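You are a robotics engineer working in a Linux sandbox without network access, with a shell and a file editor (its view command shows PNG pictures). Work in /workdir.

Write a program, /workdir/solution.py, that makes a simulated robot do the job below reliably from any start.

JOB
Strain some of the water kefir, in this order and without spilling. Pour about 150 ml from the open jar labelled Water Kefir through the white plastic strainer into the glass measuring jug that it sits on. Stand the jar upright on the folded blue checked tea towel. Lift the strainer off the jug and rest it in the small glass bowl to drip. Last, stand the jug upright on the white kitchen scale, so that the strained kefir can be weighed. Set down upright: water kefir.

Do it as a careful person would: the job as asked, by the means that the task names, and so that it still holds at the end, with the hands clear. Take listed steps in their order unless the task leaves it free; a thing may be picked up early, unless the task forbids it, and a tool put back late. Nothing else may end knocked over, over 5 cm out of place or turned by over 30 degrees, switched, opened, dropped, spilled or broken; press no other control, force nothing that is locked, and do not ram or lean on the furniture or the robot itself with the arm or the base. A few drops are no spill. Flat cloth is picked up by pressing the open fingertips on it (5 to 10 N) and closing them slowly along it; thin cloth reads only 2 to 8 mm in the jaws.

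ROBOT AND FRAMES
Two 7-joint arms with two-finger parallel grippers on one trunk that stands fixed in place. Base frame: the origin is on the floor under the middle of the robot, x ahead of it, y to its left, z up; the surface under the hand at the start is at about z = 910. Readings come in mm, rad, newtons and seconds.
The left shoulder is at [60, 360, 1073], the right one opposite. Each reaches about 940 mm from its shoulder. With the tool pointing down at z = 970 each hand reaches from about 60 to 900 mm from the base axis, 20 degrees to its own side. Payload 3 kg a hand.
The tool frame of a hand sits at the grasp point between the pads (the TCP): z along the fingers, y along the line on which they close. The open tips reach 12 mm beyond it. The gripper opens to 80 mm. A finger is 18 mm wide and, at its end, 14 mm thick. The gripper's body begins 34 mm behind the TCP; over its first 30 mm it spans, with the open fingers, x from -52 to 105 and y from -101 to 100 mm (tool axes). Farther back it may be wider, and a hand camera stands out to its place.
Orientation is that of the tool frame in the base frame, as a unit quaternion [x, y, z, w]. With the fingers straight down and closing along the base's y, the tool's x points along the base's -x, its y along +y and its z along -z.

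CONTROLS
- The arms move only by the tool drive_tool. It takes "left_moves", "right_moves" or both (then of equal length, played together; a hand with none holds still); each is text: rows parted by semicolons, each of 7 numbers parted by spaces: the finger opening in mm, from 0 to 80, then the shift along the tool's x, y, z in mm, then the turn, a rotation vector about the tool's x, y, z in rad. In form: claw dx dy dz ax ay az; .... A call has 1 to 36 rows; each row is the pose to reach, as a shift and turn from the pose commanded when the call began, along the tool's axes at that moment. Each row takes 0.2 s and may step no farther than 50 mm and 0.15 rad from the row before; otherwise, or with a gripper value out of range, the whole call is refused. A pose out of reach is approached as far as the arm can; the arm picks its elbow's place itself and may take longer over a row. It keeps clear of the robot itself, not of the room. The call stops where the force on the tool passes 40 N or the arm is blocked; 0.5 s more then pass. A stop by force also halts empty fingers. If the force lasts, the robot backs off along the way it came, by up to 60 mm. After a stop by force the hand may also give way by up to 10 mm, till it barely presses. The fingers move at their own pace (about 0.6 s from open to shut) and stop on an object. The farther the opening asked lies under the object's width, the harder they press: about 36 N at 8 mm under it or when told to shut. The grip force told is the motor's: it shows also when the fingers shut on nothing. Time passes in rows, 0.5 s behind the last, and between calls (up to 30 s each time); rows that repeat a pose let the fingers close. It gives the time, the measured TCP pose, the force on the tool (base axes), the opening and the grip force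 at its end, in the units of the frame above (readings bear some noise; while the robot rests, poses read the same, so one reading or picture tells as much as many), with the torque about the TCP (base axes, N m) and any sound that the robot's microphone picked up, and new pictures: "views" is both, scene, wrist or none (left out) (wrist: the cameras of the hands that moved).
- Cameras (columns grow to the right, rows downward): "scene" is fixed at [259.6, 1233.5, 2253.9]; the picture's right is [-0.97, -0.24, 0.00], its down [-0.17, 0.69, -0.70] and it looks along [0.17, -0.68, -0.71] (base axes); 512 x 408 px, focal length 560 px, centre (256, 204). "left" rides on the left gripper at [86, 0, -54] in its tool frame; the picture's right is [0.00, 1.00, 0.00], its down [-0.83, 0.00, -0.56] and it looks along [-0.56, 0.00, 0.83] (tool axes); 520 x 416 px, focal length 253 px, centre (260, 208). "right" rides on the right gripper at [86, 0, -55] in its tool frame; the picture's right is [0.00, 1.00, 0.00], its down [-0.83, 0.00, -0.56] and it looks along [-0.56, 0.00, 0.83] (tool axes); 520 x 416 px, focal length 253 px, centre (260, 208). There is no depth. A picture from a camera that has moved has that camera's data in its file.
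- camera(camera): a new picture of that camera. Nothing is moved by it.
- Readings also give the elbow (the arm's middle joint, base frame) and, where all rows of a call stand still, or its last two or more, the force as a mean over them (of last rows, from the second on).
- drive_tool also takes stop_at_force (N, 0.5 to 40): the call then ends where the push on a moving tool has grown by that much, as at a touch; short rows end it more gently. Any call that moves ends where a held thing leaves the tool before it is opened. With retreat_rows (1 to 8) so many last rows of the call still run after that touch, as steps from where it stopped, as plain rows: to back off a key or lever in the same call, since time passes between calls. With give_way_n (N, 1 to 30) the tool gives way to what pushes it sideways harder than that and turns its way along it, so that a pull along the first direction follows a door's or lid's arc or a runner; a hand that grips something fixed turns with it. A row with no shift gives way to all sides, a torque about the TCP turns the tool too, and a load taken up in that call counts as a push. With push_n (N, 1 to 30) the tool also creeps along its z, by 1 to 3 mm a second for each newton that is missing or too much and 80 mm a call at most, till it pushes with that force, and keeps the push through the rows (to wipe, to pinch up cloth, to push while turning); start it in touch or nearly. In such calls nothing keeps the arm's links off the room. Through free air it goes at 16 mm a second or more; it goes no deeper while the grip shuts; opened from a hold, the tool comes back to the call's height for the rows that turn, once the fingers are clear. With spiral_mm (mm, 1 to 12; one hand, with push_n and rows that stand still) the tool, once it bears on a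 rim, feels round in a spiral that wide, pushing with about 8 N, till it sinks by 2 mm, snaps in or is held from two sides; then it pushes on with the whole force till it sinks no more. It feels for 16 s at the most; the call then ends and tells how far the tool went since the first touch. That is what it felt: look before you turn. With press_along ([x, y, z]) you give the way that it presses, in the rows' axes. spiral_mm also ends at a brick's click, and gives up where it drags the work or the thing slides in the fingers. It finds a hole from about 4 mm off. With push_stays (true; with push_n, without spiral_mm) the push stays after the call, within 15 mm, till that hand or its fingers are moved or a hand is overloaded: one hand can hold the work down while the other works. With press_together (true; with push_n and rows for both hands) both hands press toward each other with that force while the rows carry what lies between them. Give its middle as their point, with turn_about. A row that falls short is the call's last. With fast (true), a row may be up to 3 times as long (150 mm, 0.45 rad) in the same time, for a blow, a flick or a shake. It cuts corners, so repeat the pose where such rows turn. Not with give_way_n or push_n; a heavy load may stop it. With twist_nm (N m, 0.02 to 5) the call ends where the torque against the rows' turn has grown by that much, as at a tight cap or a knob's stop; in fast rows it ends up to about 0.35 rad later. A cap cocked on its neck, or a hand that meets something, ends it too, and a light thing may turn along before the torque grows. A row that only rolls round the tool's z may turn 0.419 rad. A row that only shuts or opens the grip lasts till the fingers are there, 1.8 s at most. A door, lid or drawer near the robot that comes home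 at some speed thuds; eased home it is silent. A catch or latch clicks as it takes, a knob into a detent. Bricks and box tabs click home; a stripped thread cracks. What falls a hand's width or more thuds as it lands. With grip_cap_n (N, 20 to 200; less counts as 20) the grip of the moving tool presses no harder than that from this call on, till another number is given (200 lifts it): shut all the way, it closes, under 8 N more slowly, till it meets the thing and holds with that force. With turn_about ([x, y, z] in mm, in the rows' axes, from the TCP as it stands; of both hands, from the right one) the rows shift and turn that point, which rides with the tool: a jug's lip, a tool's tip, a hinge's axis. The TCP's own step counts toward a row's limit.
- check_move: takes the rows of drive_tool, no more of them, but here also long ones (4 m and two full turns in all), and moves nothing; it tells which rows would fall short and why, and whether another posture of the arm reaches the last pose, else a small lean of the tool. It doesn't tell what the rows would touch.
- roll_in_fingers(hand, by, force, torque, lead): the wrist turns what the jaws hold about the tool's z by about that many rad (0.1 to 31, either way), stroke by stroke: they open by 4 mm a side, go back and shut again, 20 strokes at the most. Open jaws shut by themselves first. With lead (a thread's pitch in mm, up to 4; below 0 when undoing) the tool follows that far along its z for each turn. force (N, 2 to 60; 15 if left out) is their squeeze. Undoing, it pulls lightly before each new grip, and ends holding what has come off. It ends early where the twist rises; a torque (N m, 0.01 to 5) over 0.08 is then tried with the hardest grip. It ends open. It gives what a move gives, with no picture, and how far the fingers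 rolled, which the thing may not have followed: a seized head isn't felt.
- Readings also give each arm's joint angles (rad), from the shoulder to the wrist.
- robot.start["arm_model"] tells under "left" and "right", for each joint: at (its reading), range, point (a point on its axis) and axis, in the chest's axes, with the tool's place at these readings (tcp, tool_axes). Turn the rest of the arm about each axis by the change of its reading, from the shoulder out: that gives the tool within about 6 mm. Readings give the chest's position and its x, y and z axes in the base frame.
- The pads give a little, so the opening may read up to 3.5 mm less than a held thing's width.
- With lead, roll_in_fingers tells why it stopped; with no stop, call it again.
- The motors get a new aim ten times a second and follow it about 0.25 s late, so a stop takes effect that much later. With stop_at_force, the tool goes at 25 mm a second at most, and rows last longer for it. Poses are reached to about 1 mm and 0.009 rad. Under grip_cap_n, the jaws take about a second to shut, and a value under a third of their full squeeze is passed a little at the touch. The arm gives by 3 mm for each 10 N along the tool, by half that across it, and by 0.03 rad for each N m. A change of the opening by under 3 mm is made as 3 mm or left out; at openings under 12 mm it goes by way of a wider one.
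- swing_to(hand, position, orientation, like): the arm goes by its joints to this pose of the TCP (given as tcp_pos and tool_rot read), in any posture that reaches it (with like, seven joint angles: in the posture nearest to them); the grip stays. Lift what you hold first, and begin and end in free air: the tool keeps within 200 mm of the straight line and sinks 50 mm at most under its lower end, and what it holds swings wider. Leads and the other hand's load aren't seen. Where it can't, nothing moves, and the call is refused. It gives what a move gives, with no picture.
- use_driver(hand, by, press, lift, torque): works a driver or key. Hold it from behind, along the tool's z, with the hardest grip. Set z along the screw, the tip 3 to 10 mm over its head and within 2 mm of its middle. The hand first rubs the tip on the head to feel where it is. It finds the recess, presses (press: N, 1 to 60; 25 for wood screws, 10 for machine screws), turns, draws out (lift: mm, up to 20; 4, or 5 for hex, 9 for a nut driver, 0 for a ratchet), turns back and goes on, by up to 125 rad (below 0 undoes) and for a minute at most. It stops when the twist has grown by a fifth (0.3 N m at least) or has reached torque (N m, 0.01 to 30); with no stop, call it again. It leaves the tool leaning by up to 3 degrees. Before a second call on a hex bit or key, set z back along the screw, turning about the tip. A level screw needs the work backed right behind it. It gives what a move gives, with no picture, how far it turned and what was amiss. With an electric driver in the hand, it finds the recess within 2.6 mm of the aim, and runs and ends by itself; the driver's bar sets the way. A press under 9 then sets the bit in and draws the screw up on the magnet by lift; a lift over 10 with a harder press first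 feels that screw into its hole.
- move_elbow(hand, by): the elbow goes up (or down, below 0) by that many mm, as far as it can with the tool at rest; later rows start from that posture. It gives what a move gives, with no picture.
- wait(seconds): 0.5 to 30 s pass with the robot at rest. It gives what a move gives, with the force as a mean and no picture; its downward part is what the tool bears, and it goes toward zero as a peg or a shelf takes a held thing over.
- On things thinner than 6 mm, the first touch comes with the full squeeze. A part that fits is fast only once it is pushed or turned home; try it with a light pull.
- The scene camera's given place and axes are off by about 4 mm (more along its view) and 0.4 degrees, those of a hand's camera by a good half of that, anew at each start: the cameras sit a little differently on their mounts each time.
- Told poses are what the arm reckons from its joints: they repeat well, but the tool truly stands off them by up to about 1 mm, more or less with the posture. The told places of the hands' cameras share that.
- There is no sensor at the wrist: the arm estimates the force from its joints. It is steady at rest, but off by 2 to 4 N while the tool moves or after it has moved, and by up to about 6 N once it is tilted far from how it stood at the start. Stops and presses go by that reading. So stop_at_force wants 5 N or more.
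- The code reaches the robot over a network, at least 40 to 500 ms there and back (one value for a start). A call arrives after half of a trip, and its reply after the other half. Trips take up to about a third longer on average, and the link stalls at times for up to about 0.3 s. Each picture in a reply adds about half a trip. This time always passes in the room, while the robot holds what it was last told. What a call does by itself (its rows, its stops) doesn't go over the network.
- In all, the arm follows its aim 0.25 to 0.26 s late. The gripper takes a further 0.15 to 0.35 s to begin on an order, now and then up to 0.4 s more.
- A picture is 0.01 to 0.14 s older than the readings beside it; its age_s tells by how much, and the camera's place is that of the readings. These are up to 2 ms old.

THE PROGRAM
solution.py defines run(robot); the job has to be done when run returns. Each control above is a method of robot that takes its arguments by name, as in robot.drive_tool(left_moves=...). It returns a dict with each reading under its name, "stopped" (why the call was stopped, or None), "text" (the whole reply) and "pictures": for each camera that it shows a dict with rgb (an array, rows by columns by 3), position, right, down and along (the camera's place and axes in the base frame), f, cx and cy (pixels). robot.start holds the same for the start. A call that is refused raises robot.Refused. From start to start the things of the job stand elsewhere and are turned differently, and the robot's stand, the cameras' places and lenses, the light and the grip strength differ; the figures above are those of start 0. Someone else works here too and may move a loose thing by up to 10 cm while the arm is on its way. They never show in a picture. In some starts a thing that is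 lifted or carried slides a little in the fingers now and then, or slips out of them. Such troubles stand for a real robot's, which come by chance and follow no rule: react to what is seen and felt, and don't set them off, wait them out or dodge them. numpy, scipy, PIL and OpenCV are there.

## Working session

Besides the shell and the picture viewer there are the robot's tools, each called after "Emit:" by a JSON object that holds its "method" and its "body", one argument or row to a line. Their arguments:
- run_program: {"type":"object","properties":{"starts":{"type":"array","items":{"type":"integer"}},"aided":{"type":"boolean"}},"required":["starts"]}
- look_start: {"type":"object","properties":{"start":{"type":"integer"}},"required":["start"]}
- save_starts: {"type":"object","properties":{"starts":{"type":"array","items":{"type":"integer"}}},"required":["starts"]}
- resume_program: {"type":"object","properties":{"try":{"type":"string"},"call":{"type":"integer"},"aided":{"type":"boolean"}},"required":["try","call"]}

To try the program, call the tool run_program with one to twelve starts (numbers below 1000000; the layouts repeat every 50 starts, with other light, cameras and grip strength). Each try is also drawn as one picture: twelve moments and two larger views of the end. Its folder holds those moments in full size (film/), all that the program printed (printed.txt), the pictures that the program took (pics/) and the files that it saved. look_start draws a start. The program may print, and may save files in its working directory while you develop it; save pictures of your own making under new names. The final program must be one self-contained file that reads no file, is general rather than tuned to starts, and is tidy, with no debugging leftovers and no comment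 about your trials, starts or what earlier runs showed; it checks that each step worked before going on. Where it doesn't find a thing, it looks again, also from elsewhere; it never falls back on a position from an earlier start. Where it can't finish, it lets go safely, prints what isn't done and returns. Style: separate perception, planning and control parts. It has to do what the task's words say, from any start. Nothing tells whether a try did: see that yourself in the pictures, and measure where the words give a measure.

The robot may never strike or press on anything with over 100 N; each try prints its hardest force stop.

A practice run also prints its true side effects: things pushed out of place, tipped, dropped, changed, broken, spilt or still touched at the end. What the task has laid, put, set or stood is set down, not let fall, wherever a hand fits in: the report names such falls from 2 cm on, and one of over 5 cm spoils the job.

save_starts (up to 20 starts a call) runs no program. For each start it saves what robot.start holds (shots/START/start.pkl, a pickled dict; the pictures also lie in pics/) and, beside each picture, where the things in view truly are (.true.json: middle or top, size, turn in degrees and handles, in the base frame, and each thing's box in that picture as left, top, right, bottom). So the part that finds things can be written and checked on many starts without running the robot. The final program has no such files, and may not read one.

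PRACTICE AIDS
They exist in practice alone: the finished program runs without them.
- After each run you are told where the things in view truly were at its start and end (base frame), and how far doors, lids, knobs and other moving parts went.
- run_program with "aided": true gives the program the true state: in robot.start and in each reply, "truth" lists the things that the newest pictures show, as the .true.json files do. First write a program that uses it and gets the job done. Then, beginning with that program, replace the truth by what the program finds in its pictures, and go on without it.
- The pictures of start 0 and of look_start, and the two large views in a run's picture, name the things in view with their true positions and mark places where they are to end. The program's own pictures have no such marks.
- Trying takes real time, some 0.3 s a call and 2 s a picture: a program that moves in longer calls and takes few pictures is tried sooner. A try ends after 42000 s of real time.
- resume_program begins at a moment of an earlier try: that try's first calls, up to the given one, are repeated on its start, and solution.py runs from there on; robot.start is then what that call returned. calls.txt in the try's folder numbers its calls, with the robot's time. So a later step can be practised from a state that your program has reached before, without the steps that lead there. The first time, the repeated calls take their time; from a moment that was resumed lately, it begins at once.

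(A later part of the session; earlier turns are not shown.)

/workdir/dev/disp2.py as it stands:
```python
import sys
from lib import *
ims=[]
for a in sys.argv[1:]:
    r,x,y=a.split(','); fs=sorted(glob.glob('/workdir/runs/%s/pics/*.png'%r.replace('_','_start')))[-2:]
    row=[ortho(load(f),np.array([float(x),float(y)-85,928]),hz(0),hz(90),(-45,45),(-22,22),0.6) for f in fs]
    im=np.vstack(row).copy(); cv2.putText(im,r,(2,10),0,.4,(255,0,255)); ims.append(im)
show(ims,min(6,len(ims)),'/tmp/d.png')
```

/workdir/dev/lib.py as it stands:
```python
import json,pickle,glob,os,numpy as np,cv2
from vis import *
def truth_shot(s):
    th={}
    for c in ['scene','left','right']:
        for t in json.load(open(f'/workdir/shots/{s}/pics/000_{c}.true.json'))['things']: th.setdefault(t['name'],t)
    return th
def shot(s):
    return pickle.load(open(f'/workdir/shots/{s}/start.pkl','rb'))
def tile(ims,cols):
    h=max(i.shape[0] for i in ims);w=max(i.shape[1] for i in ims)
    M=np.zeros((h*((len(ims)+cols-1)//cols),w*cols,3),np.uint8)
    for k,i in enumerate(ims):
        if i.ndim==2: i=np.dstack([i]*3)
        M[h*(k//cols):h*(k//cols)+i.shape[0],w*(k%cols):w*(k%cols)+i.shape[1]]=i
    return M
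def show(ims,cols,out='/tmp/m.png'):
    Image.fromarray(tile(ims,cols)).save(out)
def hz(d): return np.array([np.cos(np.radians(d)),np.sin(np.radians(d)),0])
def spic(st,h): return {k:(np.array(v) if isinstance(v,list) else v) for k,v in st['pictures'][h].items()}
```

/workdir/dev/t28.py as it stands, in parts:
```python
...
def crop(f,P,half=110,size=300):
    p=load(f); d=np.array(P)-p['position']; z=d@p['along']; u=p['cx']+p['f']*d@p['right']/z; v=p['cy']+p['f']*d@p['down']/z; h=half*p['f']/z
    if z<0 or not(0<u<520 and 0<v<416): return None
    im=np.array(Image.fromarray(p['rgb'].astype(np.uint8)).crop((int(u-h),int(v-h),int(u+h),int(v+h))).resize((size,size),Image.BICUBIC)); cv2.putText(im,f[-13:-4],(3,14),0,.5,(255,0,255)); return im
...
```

Emit:
{"method": "run_program", "body": {
  "starts": [109,69,70,71,72],
  "aided": false
}}

```text
start 109: the program ran to its end; ended at 286 s after 232 calls; force stops 0; side effects: none; picture: runs/032_start109/film.png
truly, at the start (base frame, mm): water kefir jar middle [329.0, -130.0, 994.0], turned 132.0 degrees; glass measuring jug middle [708.0, -36.0, 958.0], turned 60.0 degrees; folded tea towel middle [352.0, -383.0, 918.0], turned -66.0 degrees; white plastic strainer middle [741.0, -85.0, 996.0], turned -40.0 degrees; small glass bowl middle [699.0, 393.0, 939.0], turned 20.0 degrees; kitchen scale pan top [370.0, 228.0, 928.0], turned 0.0 degrees; white jar lid middle [890.0, 310.0, 1073.0], turned -82.0 degrees; kettle lid middle [771.0, 654.0, 1125.0], turned to -0.0 degrees (shut 0.0, open 82.0); dial middle [560.0, 590.0, 958.0], turned to 0.0 degrees (shut 0.0, open 355.0); cotton string middle [692.0, -225.0, 911.0]; kettle switch middle [674.0, 602.0, 948.0], turned to 0.0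 degrees (shut 0.0, open 14.0); kitchen timer middle [560.0, 590.0, 927.0], turned -80.0 degrees; sugar water jar middle [890.0, 310.0, 994.0], turned -82.0 degrees; muslin jar cover middle [630.0, -390.0, 910.0], its own corners [[535.0, -328.0, 910.0], [568.0, -485.0, 910.0], [725.0, -452.0, 910.0], [692.0, -295.0, 910.0]], 100% lying open; kettle middle [770.0, 626.0, 1024.0], turned -90.0 degrees; sugar bowl lid middle [900.0, 440.0, 986.0], turned -90.0 degrees
truly, at the end (base frame, mm): water kefir jar middle [355.0, -380.0, 1011.0], turned 178.0 degrees; glass measuring jug middle [373.0, 242.0, 976.0], turned 56.0 degrees; folded tea towel middle [352.0, -383.0, 918.0], turned -66.0 degrees; white plastic strainer middle [668.0, 352.0, 958.0], turned -131.0 degrees; small glass bowl middle [699.0, 393.0, 939.0], turned 20.0 degrees; kitchen scale pan top [370.0, 228.0, 928.0], turned 0.0 degrees; dial middle [560.0, 590.0, 958.0], turned to 0.0 degrees (shut 0.0, open 355.0); kitchen timer middle [560.0, 590.0, 927.0], turned -80.0 degrees
truly, parts that move: kettle lid turns from 0 (shut) to 82 (open) degrees: -0 at the start, -0 to -0 on the way, -0 at the end; dial turns from 0 (shut) to 355 (open) degrees: 0 at the start, 0 to 0 on the way, 0 at the end; kettle switch turns from 0 (shut) to 14 (open) degrees: 0 at the start, 0 to 0 on the way, 0 at the end; kitchen scale tare button slides from 0 (shut) to 2 (open) mm: -0 at the start, -0 to -0 on the way, -0 at the end
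The jug holds about 150 ml. Done.

start 69: the program ran to its end; ended at 307 s after 226 calls; force stops 0; side effects: none; picture: runs/032_start69/film.png
truly, at the start (base frame, mm): water kefir jar middle [352.0, -48.0, 994.0], turned -29.0 degrees; glass measuring jug middle [708.0, 64.0, 958.0], turned 60.0 degrees; folded tea towel middle [358.0, -296.0, 918.0], turned 89.0 degrees; white plastic strainer middle [741.0, 15.0, 996.0], turned -40.0 degrees; small glass bowl middle [687.0, 435.0, 939.0], turned 25.0 degrees; kitchen scale pan top [370.0, 328.0, 928.0], turned 0.0 degrees; kitchen scale middle [370.0, 310.0, 919.0], turned 0.0 degrees; kitchen scale tare button middle [425.0, 224.0, 929.0], slid to -0.0 (shut 0.0, open 2.0); cotton string middle [692.0, -124.0, 911.0]
truly, at the end (base frame, mm): water kefir jar middle [356.0, -298.0, 1011.0], turned -77.0 degrees; glass measuring jug middle [376.0, 345.0, 976.0], turned 64.0 degrees; folded tea towel middle [359.0, -296.0, 918.0], turned 89.0 degrees; white plastic strainer middle [655.0, 398.0, 958.0], turned -129.0 degrees; small glass bowl middle [687.0, 436.0, 939.0], turned 25.0 degrees; kitchen scale pan top [370.0, 328.0, 928.0], turned 0.0 degrees; wooden spoon middle [320.0, -650.0, 918.0], turned -90.0 degrees; kitchen scale middle [370.0, 310.0, 919.0], turned 0.0 degrees; dial middle [560.0, 690.0, 958.0], turned to 0.0 degrees (shut 0.0, open 355.0)
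truly, parts that move: kitchen scale tare button slides from 0 (shut) to 2 (open) mm: -0 at the start, -0 to -0 on the way, -0 at the end; dial turns from 0 (shut) to 355 (open) degrees: 0 at the start, 0 to 0 on the way, 0 at the end; kettle lid turns from 0 (shut) to 82 (open) degrees: -0 at the start, -0 to -0 on the way, -0 at the end; kettle switch turns from 0 (shut) to 14 (open) degrees: 0 at the start, 0 to 0 on the way, 0 at the end
The jug holds about 151 ml. Done.

start 70: the program ran to its end; ended at 286 s after 219 calls; force stops 0; side effects: none; picture: runs/032_start70/film.png
truly, at the start (base frame, mm): water kefir jar middle [287.0, 54.0, 994.0], turned -65.0 degrees; glass measuring jug middle [658.0, 14.0, 958.0], turned 60.0 degrees; folded tea towel middle [366.0, -400.0, 918.0], turned 111.0 degrees; white plastic strainer middle [691.0, -35.0, 996.0], turned -40.0 degrees; small glass bowl middle [539.0, 433.0, 939.0], turned 127.0 degrees; white jar lid middle [840.0, 360.0, 1073.0], turned -82.0 degrees; cotton string middle [642.0, -175.0, 911.0]; kettle lid middle [721.0, 704.0, 1125.0], turned to -0.0 degrees (shut 0.0, open 82.0); dial middle [510.0, 640.0, 958.0], turned to 0.0 degrees (shut 0.0, open 355.0); sugar water jar middle [840.0, 360.0, 994.0], turned -82.0 degrees; kettle switch middle [624.0, 652.0, 948.0], turned to 0.0 degrees (shut 0.0, open 14.0); sugar bowl lid middle [850.0, 490.0, 986.0], turned -90.0 degrees; muslin jar cover middle [580.0, -340.0, 910.0], its own corners [[485.0, -278.0, 910.0], [518.0, -435.0, 910.0], [675.0, -402.0, 910.0], [642.0, -245.0, 910.0]], 100% lying open; kitchen timer middle [510.0, 640.0, 927.0], turned -80.0 degrees; kettle middle [720.0, 676.0, 1024.0], turned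 -90.0 degrees
truly, at the end (base frame, mm): water kefir jar middle [369.0, -403.0, 1011.0], turned -39.0 degrees; glass measuring jug middle [335.0, 290.0, 976.0], turned 19.0 degrees; folded tea towel middle [365.0, -400.0, 918.0], turned 111.0 degrees; white plastic strainer middle [555.0, 385.0, 958.0], turned -70.0 degrees; small glass bowl middle [539.0, 433.0, 939.0], turned 127.0 degrees; kitchen scale pan top [320.0, 278.0, 928.0], turned 0.0 degrees; dial middle [510.0, 640.0, 958.0], turned to 0.0 degrees (shut 0.0, open 355.0); wooden spoon middle [270.0, -700.0, 918.0], turned -90.0 degrees
truly, parts that move: kettle lid turns from 0 (shut) to 82 (open) degrees: -0 at the start, -0 to -0 on the way, -0 at the end; dial turns from 0 (shut) to 355 (open) degrees: 0 at the start, 0 to 0 on the way, 0 at the end; kettle switch turns from 0 (shut) to 14 (open) degrees: 0 at the start, 0 to 0 on the way, 0 at the end; kitchen scale tare button slides from 0 (shut) to 2 (open) mm: -0 at the start, -0 to -0 on the way, -0 at the end
The jug holds about 151 ml. Done.

start 71: the program ran to its end; ended at 303 s after 214 calls; force stops 0; side effects: none; picture: runs/032_start71/film.png
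truly, at the start (base frame, mm): water kefir jar middle [458.0, -83.0, 994.0], turned -50.0 degrees; glass measuring jug middle [708.0, 14.0, 958.0], turned 60.0 degrees; folded tea towel middle [399.0, -340.0, 918.0], turned 70.0 degrees; white plastic strainer middle [741.0, -35.0, 996.0], turned -40.0 degrees; small glass bowl middle [654.0, 470.0, 939.0], turned 98.0 degrees; kitchen scale pan top [370.0, 278.0, 928.0], turned 0.0 degrees; white jar lid middle [890.0, 360.0, 1073.0], turned -82.0 degrees; kitchen scale middle [370.0, 260.0, 919.0], turned 0.0 degrees; kitchen scale tare button middle [425.0, 174.0, 929.0], slid to -0.0 (shut 0.0, open 2.0); dial middle [560.0, 640.0, 958.0], turned to 0.0 degrees (shut 0.0, open 355.0); kettle lid middle [771.0, 704.0, 1125.0], turned to -0.0 degrees (shut 0.0, open 82.0)
truly, at the end (base frame, mm): water kefir jar middle [400.0, -336.0, 1011.0], turned -18.0 degrees; glass measuring jug middle [368.0, 294.0, 976.0], turned 53.0 degrees; folded tea towel middle [398.0, -340.0, 918.0], turned 70.0 degrees; white plastic strainer middle [622.0, 429.0, 958.0], turned -131.0 degrees; small glass bowl middle [654.0, 470.0, 939.0], turned 99.0 degrees; kitchen scale pan top [370.0, 278.0, 928.0], turned 0.0 degrees; dial middle [560.0, 640.0, 958.0], turned to 0.0 degrees (shut 0.0, open 355.0); wooden spoon middle [320.0, -700.0, 918.0], turned -90.0 degrees; kitchen timer middle [560.0, 640.0, 927.0], turned -80.0 degrees
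truly, parts that move: kitchen scale tare button slides from 0 (shut) to 2 (open) mm: -0 at the start, -0 to -0 on the way, -0 at the end; dial turns from 0 (shut) to 355 (open) degrees: 0 at the start, 0 to 0 on the way, 0 at the end; kettle lid turns from 0 (shut) to 82 (open) degrees: -0 at the start, -0 to -0 on the way, -0 at the end; kettle switch turns from 0 (shut) to 14 (open) degrees: 0 at the start, 0 to 0 on the way, 0 at the end
The jug holds about 145 ml. Done.

start 72: the program ran to its end; ended at 256 s after 219 calls; force stops 0; side effects: none; picture: runs/032_start72/film.png
truly, at the start (base frame, mm): water kefir jar middle [471.0, 6.0, 994.0], turned 107.0 degrees; glass measuring jug middle [708.0, -36.0, 958.0], turned 60.0 degrees; folded tea towel middle [365.0, -285.0, 918.0], turned 28.0 degrees; white plastic strainer middle [741.0, -85.0, 996.0], turned -40.0 degrees; small glass bowl middle [582.0, 426.0, 939.0], turned -84.0 degrees; kitchen scale pan top [370.0, 228.0, 928.0], turned 0.0 degrees; cotton string middle [692.0, -225.0, 911.0]; kitchen scale tare button middle [425.0, 124.0, 929.0], slid to -0.0 (shut 0.0, open 2.0); kitchen scale middle [370.0, 210.0, 919.0], turned 0.0 degrees
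truly, at the end (base frame, mm): water kefir jar middle [368.0, -282.0, 1011.0], turned 70.0 degrees; glass measuring jug middle [374.0, 244.0, 976.0], turned 60.0 degrees; folded tea towel middle [365.0, -285.0, 918.0], turned 28.0 degrees; white plastic strainer middle [601.0, 380.0, 958.0], turned -70.0 degrees; small glass bowl middle [582.0, 427.0, 939.0], turned -84.0 degrees; kitchen scale pan top [370.0, 228.0, 928.0], turned 0.0 degrees
truly, parts that move: kitchen scale tare button slides from 0 (shut) to 2 (open) mm: -0 at the start, -0 to -0 on the way, -0 at the end; kettle lid turns from 0 (shut) to 82 (open) degrees: -0 at the start, -0 to -0 on the way, -0 at the end; dial turns from 0 (shut) to 355 (open) degrees: 0 at the start, 0 to 0 on the way, 0 at the end; kettle switch turns from 0 (shut) to 14 (open) degrees: 0 at the start, 0 to 0 on the way, 0 at the end
The jug holds about 146 ml. Done.
```

```bash
cd /workdir/dev; cmp final.py ../solution.py && echo clean; export OMP_NUM_THREADS=1; python3 disp2.py 032_109,370,210 032_69,370,310 032_70,320,260 032_71,370,260 032_72,370,210; python3 - <<'E'
from PIL import Image
W=Image.new('RGB',(1506,860))
for k,s in enumerate((109,69,70,71,72)):
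    im=Image.open(f'/workdir/runs/032_start{s}/film.png').crop((69,600,571,1000)); W.paste(im,(502*(k%3),400*(k//3)))
W.paste(Image.open('/tmp/d.png').resize((500,99)),(1004,420))
W.crop((0,0,1506,800)).save('/tmp/m.png')
E
```

```text
clean
```

View /tmp/m.png

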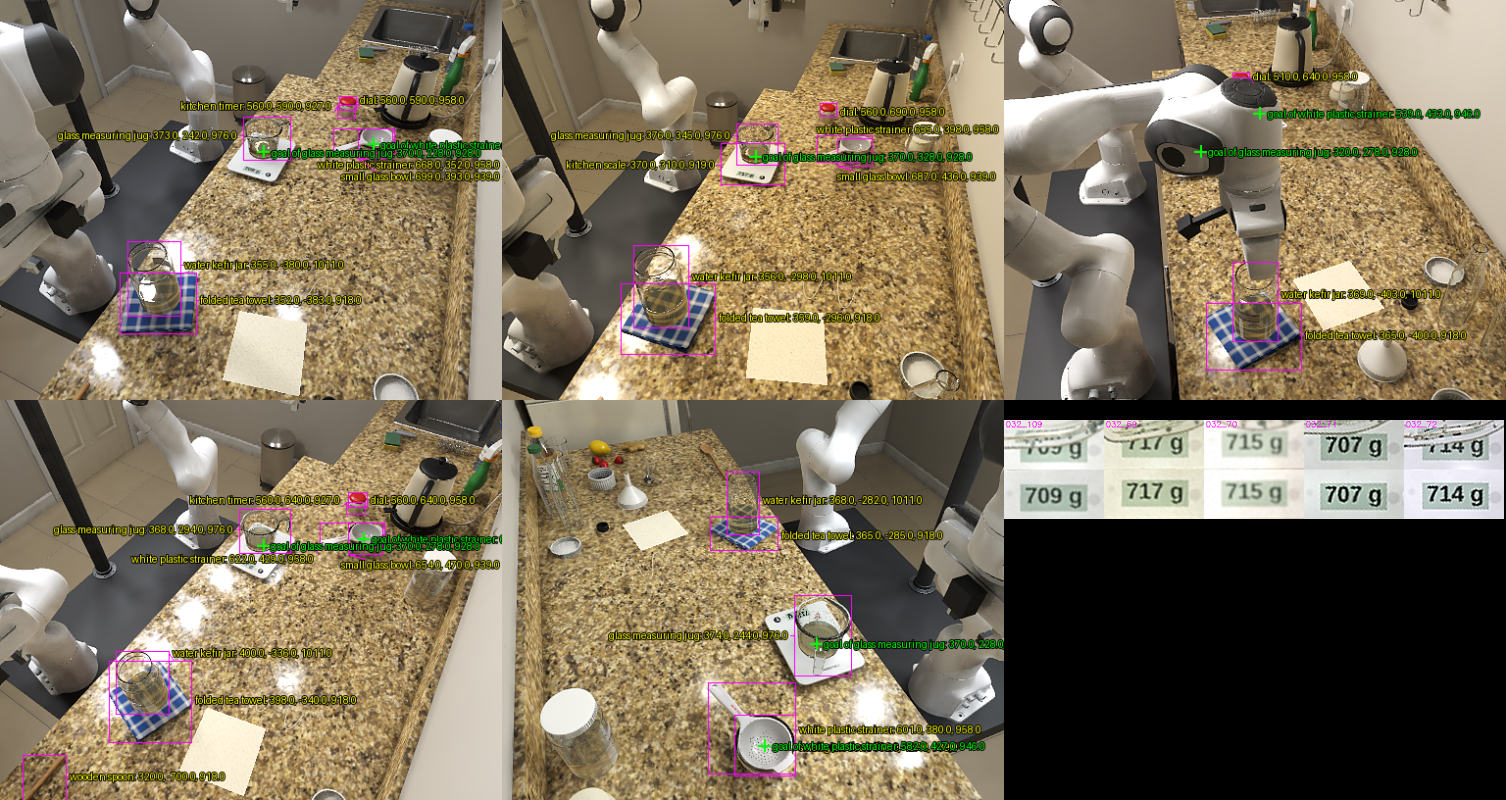

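Emit:
{"method": "run_program", "body": {
  "starts": [75,76,79,52,88],
  "aided": false
}}

```text
start 75: the program ran to its end; ended at 330 s after 216 calls; force stops 0; side effects: none; picture: runs/033_start75/film.png
truly, at the start (base frame, mm): water kefir jar middle [360.0, -85.0, 994.0], turned -159.0 degrees; glass measuring jug middle [708.0, 14.0, 958.0], turned 60.0 degrees; folded tea towel middle [377.0, -346.0, 918.0], turned -27.0 degrees; white plastic strainer middle [741.0, -35.0, 996.0], turned -40.0 degrees; small glass bowl middle [547.0, 325.0, 939.0], turned 138.0 degrees; kitchen scale pan top [370.0, 278.0, 928.0], turned 0.0 degrees; kitchen scale middle [370.0, 260.0, 919.0], turned 0.0 degrees; kitchen scale tare button middle [425.0, 174.0, 929.0], slid to -0.0 (shut 0.0, open 2.0)
truly, at the end (base frame, mm): water kefir jar middle [377.0, -342.0, 1011.0], turned 156.0 degrees; glass measuring jug middle [372.0, 295.0, 976.0], turned 59.0 degrees; folded tea towel middle [377.0, -346.0, 918.0], turned -27.0 degrees; white plastic strainer middle [564.0, 279.0, 958.0], turned -69.0 degrees; small glass bowl middle [547.0, 325.0, 939.0], turned 138.0 degrees; kitchen scale pan top [370.0, 278.0, 928.0], turned 0.0 degrees; wooden spoon middle [320.0, -700.0, 918.0], turned -90.0 degrees
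truly, parts that move: kitchen scale tare button slides from 0 (shut) to 2 (open) mm: -0 at the start, -0 to -0 on the way, -0 at the end; dial turns from 0 (shut) to 355 (open) degrees: 0 at the start, 0 to 0 on the way, 0 at the end; kettle switch turns from 0 (shut) to 14 (open) degrees: 0 at the start, 0 to 0 on the way, 0 at the end; kettle lid turns from 0 (shut) to 82 (open) degrees: -0 at the start, -0 to -0 on the way, -0 at the end
The jug holds about 148 ml. Done.

start 76: the program ran to its end; ended at 357 s after 221 calls; force stops 0; side effects: none; picture: runs/033_start76/film.png
truly, at the start (base frame, mm): water kefir jar middle [251.0, 66.0, 994.0], turned -135.0 degrees; glass measuring jug middle [658.0, 14.0, 958.0], turned 60.0 degrees; folded tea towel middle [329.0, -228.0, 918.0], turned 5.0 degrees; white plastic strainer middle [691.0, -35.0, 996.0], turned -40.0 degrees; small glass bowl middle [659.0, 347.0, 939.0], turned 78.0 degrees; kitchen scale pan top [320.0, 278.0, 928.0], turned 0.0 degrees; cotton string middle [642.0, -174.0, 911.0]; white jar lid middle [840.0, 360.0, 1073.0], turned -82.0 degrees; muslin jar cover middle [580.0, -340.0, 910.0], its own corners [[485.0, -278.0, 910.0], [518.0, -435.0, 910.0], [675.0, -402.0, 910.0], [642.0, -245.0, 910.0]], 100% lying open
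truly, at the end (base frame, mm): water kefir jar middle [327.0, -224.0, 1011.0], turned -166.0 degrees; glass measuring jug middle [332.0, 286.0, 976.0], turned 15.0 degrees; folded tea towel middle [329.0, -228.0, 918.0], turned 5.0 degrees; white plastic strainer middle [624.0, 306.0, 964.0], turned -132.0 degrees; small glass bowl middle [659.0, 347.0, 939.0], turned 78.0 degrees; kitchen scale pan top [320.0, 278.0, 928.0], turned 0.0 degrees; wooden spoon middle [270.0, -700.0, 918.0], turned -90.0 degrees
truly, parts that move: kitchen scale tare button slides from 0 (shut) to 2 (open) mm: -0 at the start, -0 to -0 on the way, -0 at the end; kettle lid turns from 0 (shut) to 82 (open) degrees: -0 at the start, -0 to -0 on the way, -0 at the end; dial turns from 0 (shut) to 355 (open) degrees: 0 at the start, 0 to 0 on the way, 0 at the end; kettle switch turns from 0 (shut) to 14 (open) degrees: 0 at the start, 0 to 0 on the way, 0 at the end
The jug holds about 153 ml. Done.

start 79: the program ran to its end; ended at 441 s after 301 calls; force stops 0; side effects: none; picture: runs/033_start79/film.png
truly, at the start (base frame, mm): water kefir jar middle [292.0, -61.0, 994.0], turned -63.0 degrees; glass measuring jug middle [708.0, 14.0, 958.0], turned 60.0 degrees; folded tea towel middle [346.0, -289.0, 918.0], turned 169.0 degrees; white plastic strainer middle [741.0, -35.0, 996.0], turned -40.0 degrees; small glass bowl middle [613.0, 366.0, 939.0], turned 33.0 degrees; kitchen scale pan top [370.0, 278.0, 928.0], turned 0.0 degrees; kitchen scale middle [370.0, 260.0, 919.0], turned 0.0 degrees; kitchen scale tare button middle [425.0, 174.0, 929.0], slid to -0.0 (shut 0.0, open 2.0); cotton string middle [692.0, -175.0, 911.0]; muslin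 jar cover middle [630.0, -340.0, 910.0], its own corners [[535.0, -278.0, 910.0], [568.0, -435.0, 910.0], [725.0, -402.0, 910.0], [692.0, -245.0, 910.0]], 100% lying open
truly, at the end (base frame, mm): water kefir jar middle [346.0, -286.0, 1011.0], turned -102.0 degrees; glass measuring jug middle [373.0, 294.0, 976.0], turned 55.0 degrees; folded tea towel middle [347.0, -288.0, 918.0], turned 169.0 degrees; white plastic strainer middle [622.0, 317.0, 958.0], turned -79.0 degrees; small glass bowl middle [613.0, 366.0, 939.0], turned 33.0 degrees; kitchen scale pan top [370.0, 278.0, 928.0], turned 0.0 degrees; wooden spoon middle [320.0, -700.0, 918.0], turned -90.0 degrees
truly, parts that move: kitchen scale tare button slides from 0 (shut) to 2 (open) mm: -0 at the start, -0 to -0 on the way, -0 at the end; dial turns from 0 (shut) to 355 (open) degrees: 0 at the start, 0 to 0 on the way, 0 at the end; kettle switch turns from 0 (shut) to 14 (open) degrees: 0 at the start, 0 to 0 on the way, 0 at the end
Setback: the jar has slid in the fingers
Setback: the jar has slid in the fingers
The jug holds about 148 ml. Done.

start 52: the program ran to its end; ended at 515 s after 475 calls; force stops 0; side effects: none; picture: runs/033_start52/film.png
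truly, at the start (base frame, mm): water kefir jar middle [637.0, -128.0, 994.0], turned 87.0 degrees; glass measuring jug middle [808.0, -86.0, 958.0], turned 60.0 degrees; folded tea towel middle [502.0, -422.0, 918.0], turned 113.0 degrees; white plastic strainer middle [841.0, -135.0, 996.0], turned -40.0 degrees; small glass bowl middle [724.0, 284.0, 939.0], turned -120.0 degrees; kitchen scale pan top [470.0, 178.0, 928.0], turned 0.0 degrees; kitchen scale middle [470.0, 160.0, 919.0], turned 0.0 degrees; kitchen scale tare button middle [525.0, 74.0, 929.0], slid to -0.0 (shut 0.0, open 2.0)
truly, at the end (base frame, mm): water kefir jar middle [499.0, -415.0, 1011.0], turned 86.0 degrees; glass measuring jug middle [470.0, 194.0, 976.0], turned 50.0 degrees; folded tea towel middle [503.0, -422.0, 918.0], turned 113.0 degrees; white plastic strainer middle [731.0, 235.0, 958.0], turned -82.0 degrees; small glass bowl middle [724.0, 284.0, 939.0], turned -120.0 degrees; kitchen scale pan top [470.0, 178.0, 928.0], turned 0.0 degrees
truly, parts that move: kitchen scale tare button slides from 0 (shut) to 2 (open) mm: -0 at the start, -0 to -0 on the way, -0 at the end; dial turns from 0 (shut) to 355 (open) degrees: 0 at the start, 0 to 0 on the way, 0 at the end; kettle lid turns from 0 (shut) to 82 (open) degrees: -0 at the start, -0 to -0 on the way, -0 at the end; kettle switch turns from 0 (shut) to 14 (open) degrees: 0 at the start, 0 to 0 on the way, 0 at the end
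The jug holds about 157 ml. Done.

start 88: the program ran to its end; ended at 359 s after 281 calls; force stops 0; side effects: none; picture: runs/033_start88/film.png
truly, at the start (base frame, mm): water kefir jar middle [421.0, 114.0, 994.0], turned -92.0 degrees; glass measuring jug middle [758.0, 64.0, 958.0], turned 60.0 degrees; folded tea towel middle [399.0, -188.0, 918.0], turned -110.0 degrees; white plastic strainer middle [791.0, 15.0, 996.0], turned -40.0 degrees; small glass bowl middle [757.0, 419.0, 939.0], turned 61.0 degrees; kitchen scale pan top [420.0, 328.0, 928.0], turned 0.0 degrees; cotton string middle [742.0, -124.0, 911.0]; muslin jar cover middle [680.0, -290.0, 910.0], its own corners [[585.0, -228.0, 910.0], [618.0, -385.0, 910.0], [775.0, -352.0, 910.0], [742.0, -195.0, 910.0]], 100% lying open; kitchen scale tare button middle [475.0, 224.0, 929.0], slid to -0.0 (shut 0.0, open 2.0); kitchen scale middle [420.0, 310.0, 919.0], turned 0.0 degrees
truly, at the end (base frame, mm): water kefir jar middle [396.0, -189.0, 1011.0], turned -71.0 degrees; glass measuring jug middle [420.0, 346.0, 976.0], turned 72.0 degrees; folded tea towel middle [399.0, -187.0, 918.0], turned -109.0 degrees; white plastic strainer middle [722.0, 381.0, 958.0], turned -130.0 degrees; small glass bowl middle [757.0, 419.0, 939.0], turned 61.0 degrees; kitchen scale pan top [420.0, 328.0, 928.0], turned 0.0 degrees; wooden spoon middle [370.0, -650.0, 918.0], turned -90.0 degrees; kitchen scale middle [420.0, 310.0, 919.0], turned 0.0 degrees
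truly, parts that move: kitchen scale tare button slides from 0 (shut) to 2 (open) mm: -0 at the start, -0 to -0 on the way, -0 at the end; kettle switch turns from 0 (shut) to 14 (open) degrees: 0 at the start, 0 to 0 on the way, 0 at the end; dial turns from 0 (shut) to 355 (open) degrees: 0 at the start, 0 to 0 on the way, 0 at the end
Setback: the jar slipped out of the fingers
The jug holds about 148 ml. Done.
```

```bash
cd /workdir/dev; cmp final.py ../solution.py && cmp ../solution.py ../runs/033_start88/solution.py && cmp ../solution.py ../runs/032_start69/solution.py && echo same; grep -nE "open\(|pickle|truth|print\(|start [0-9]" ../solution.py; export OMP_NUM_THREADS=1; python3 disp2.py 033_75,370,260 033_76,320,260 033_79,370,260 033_52,470,160 033_88,420,310; python3 - <<'E'
from PIL import Image
W=Image.new('RGB',(1506,800))
for k,s in enumerate((75,76,79,52,88)):
    im=Image.open(f'/workdir/runs/033_start{s}/film.png').crop((69,600,571,1000)); W.paste(im,(502*(k%3),400*(k//3)))
W.paste(Image.open('/tmp/d.png').resize((500,99)),(1004,420))
W.save('/tmp/m.png')
E
awk '{printf "%s:%s%s ",$1,$2,substr($4,1,2)}' ../runs/033_start88/calls.txt | sed 's/ch / /g' | tr ' ' '\n' | awk -F: '$1>30 && $1<130' | tr '\n' ' '
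```

```text
same
575:def footprint(name, thing):
590:            for centre, radius, _ in footprint(name, thing)]
890:    def is_forced_open(self):
971:        return [circle for name in names for circle in footprint(name, self.things[name])]
1269:        if hand.is_forced_open():
1277:            return SLID_JUG_SAG if hand.is_forced_open() else 0.0
1304:            print("Setback:", why)
1337:    print(f"The jug holds about {job.poured:.0f} ml.", "Not done: " + "; ".join(not_done) if not_done else "Done.")
31:36.7 32:36.9 33:37.2 34:37.4 35:37.6 36:37.8 37:41.8dr 38:42.0ca 39:43.7dr 40:43.9ca 41:44.6 42:44.9 43:45.1 44:48.6dr 45:48.9ca 46:50.5dr 47:50.8ca 48:51.2 49:55.1dr 50:55.4ca 51:60.5dr 52:60.7ca 53:64.1dr 54:66.3dr 55:66.5ca 56:69.0dr 57:69.2ca 58:71.8dr 59:74.2dr 60:76.5dr 61:76.7 62:78.3dr 63:81.2sw 64:81.4 65:81.7 66:81.9 67:82.1 68:82.3 69:82.6 70:82.8 71:83.0 72:83.2 73:83.5 74:89.2dr 75:89.5ca 76:91.2dr 77:91.4ca 78:92.2 79:92.4 80:92.6 81:92.9 82:93.1 83:93.3 84:93.5 85:93.8 86:94.0 87:96.9dr 88:97.1ca 89:98.8dr 90:99.0ca 91:99.5 92:99.7 93:99.9 94:100.1 95:102.1dr 96:102.3ca 97:104.0dr 98:104.2ca 99:104.6 100:108.2dr 101:108.4ca 102:113.5dr 103:113.7ca 104:117.2dr 105:119.3dr 106:119.6ca 107:122.0dr 108:122.3ca 109:125.8dr 110:126.0ca 111:133.4dr 112:133.6ca 113:136.1dr 114:136.3ca 115:141.1dr 116:141.4ca 117:142.8dr 118:143.1ca 119:144.3dr 120:144.6ca 121:145.8dr 122:146.1ca 123:147.4dr 124:147.7ca 125:148.9dr 126:149.2ca 127:150.4dr 128:150.7ca 129:151.9dr 
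```

View /tmp/m.png

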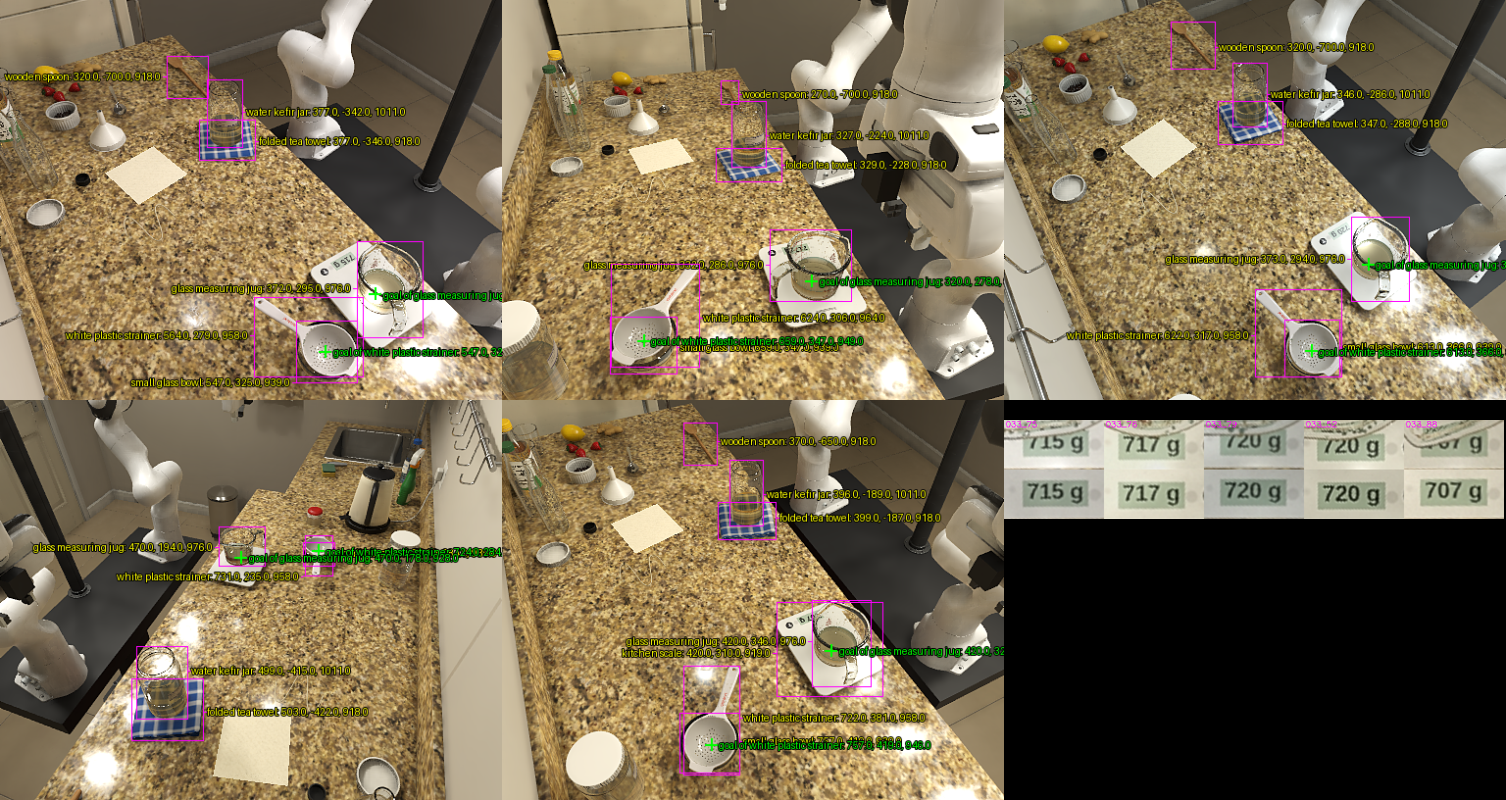

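View /workdir/runs/033_start88/film.png

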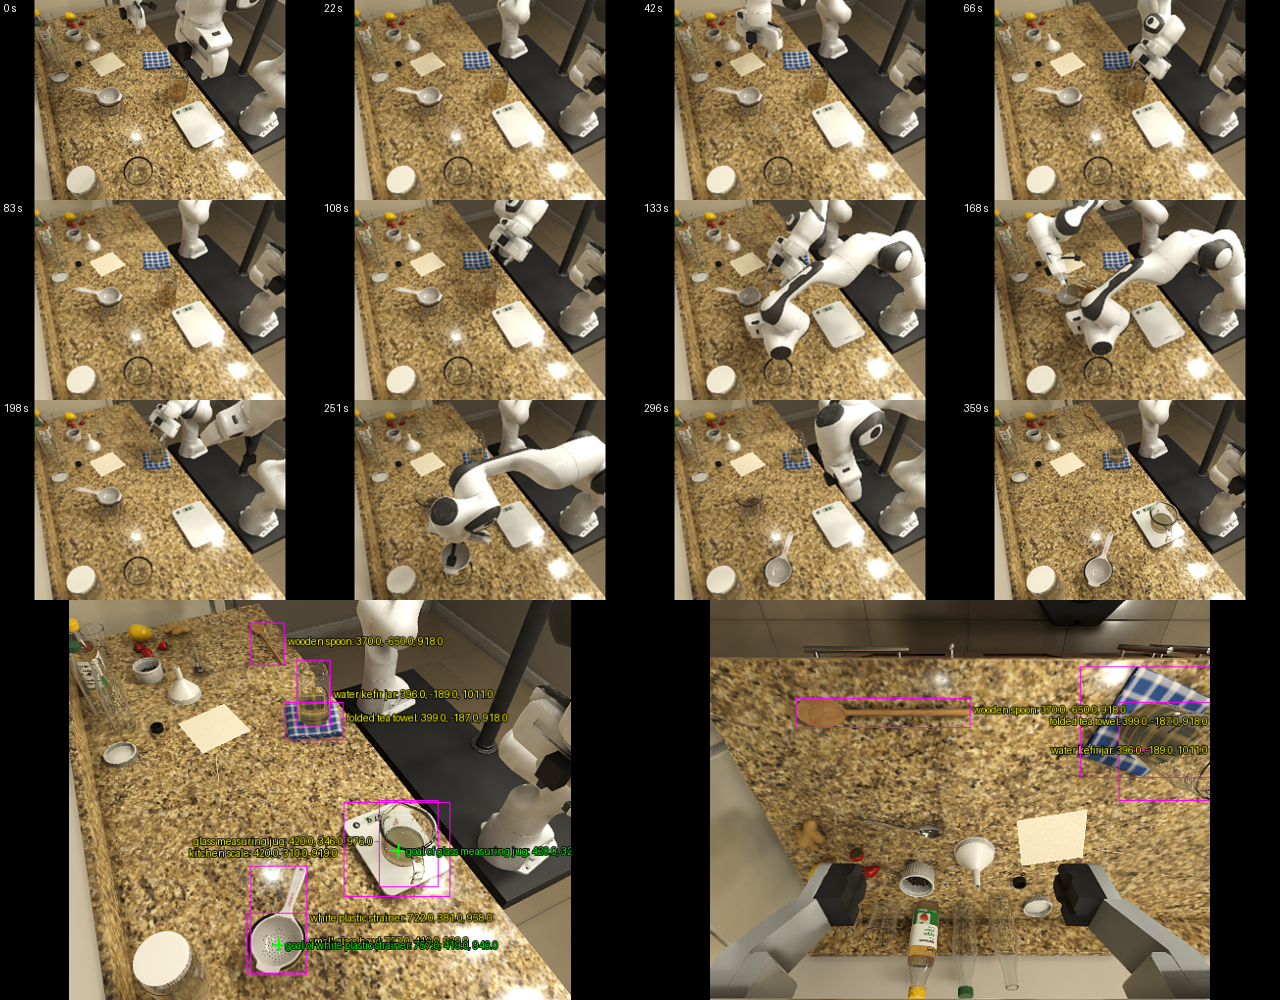

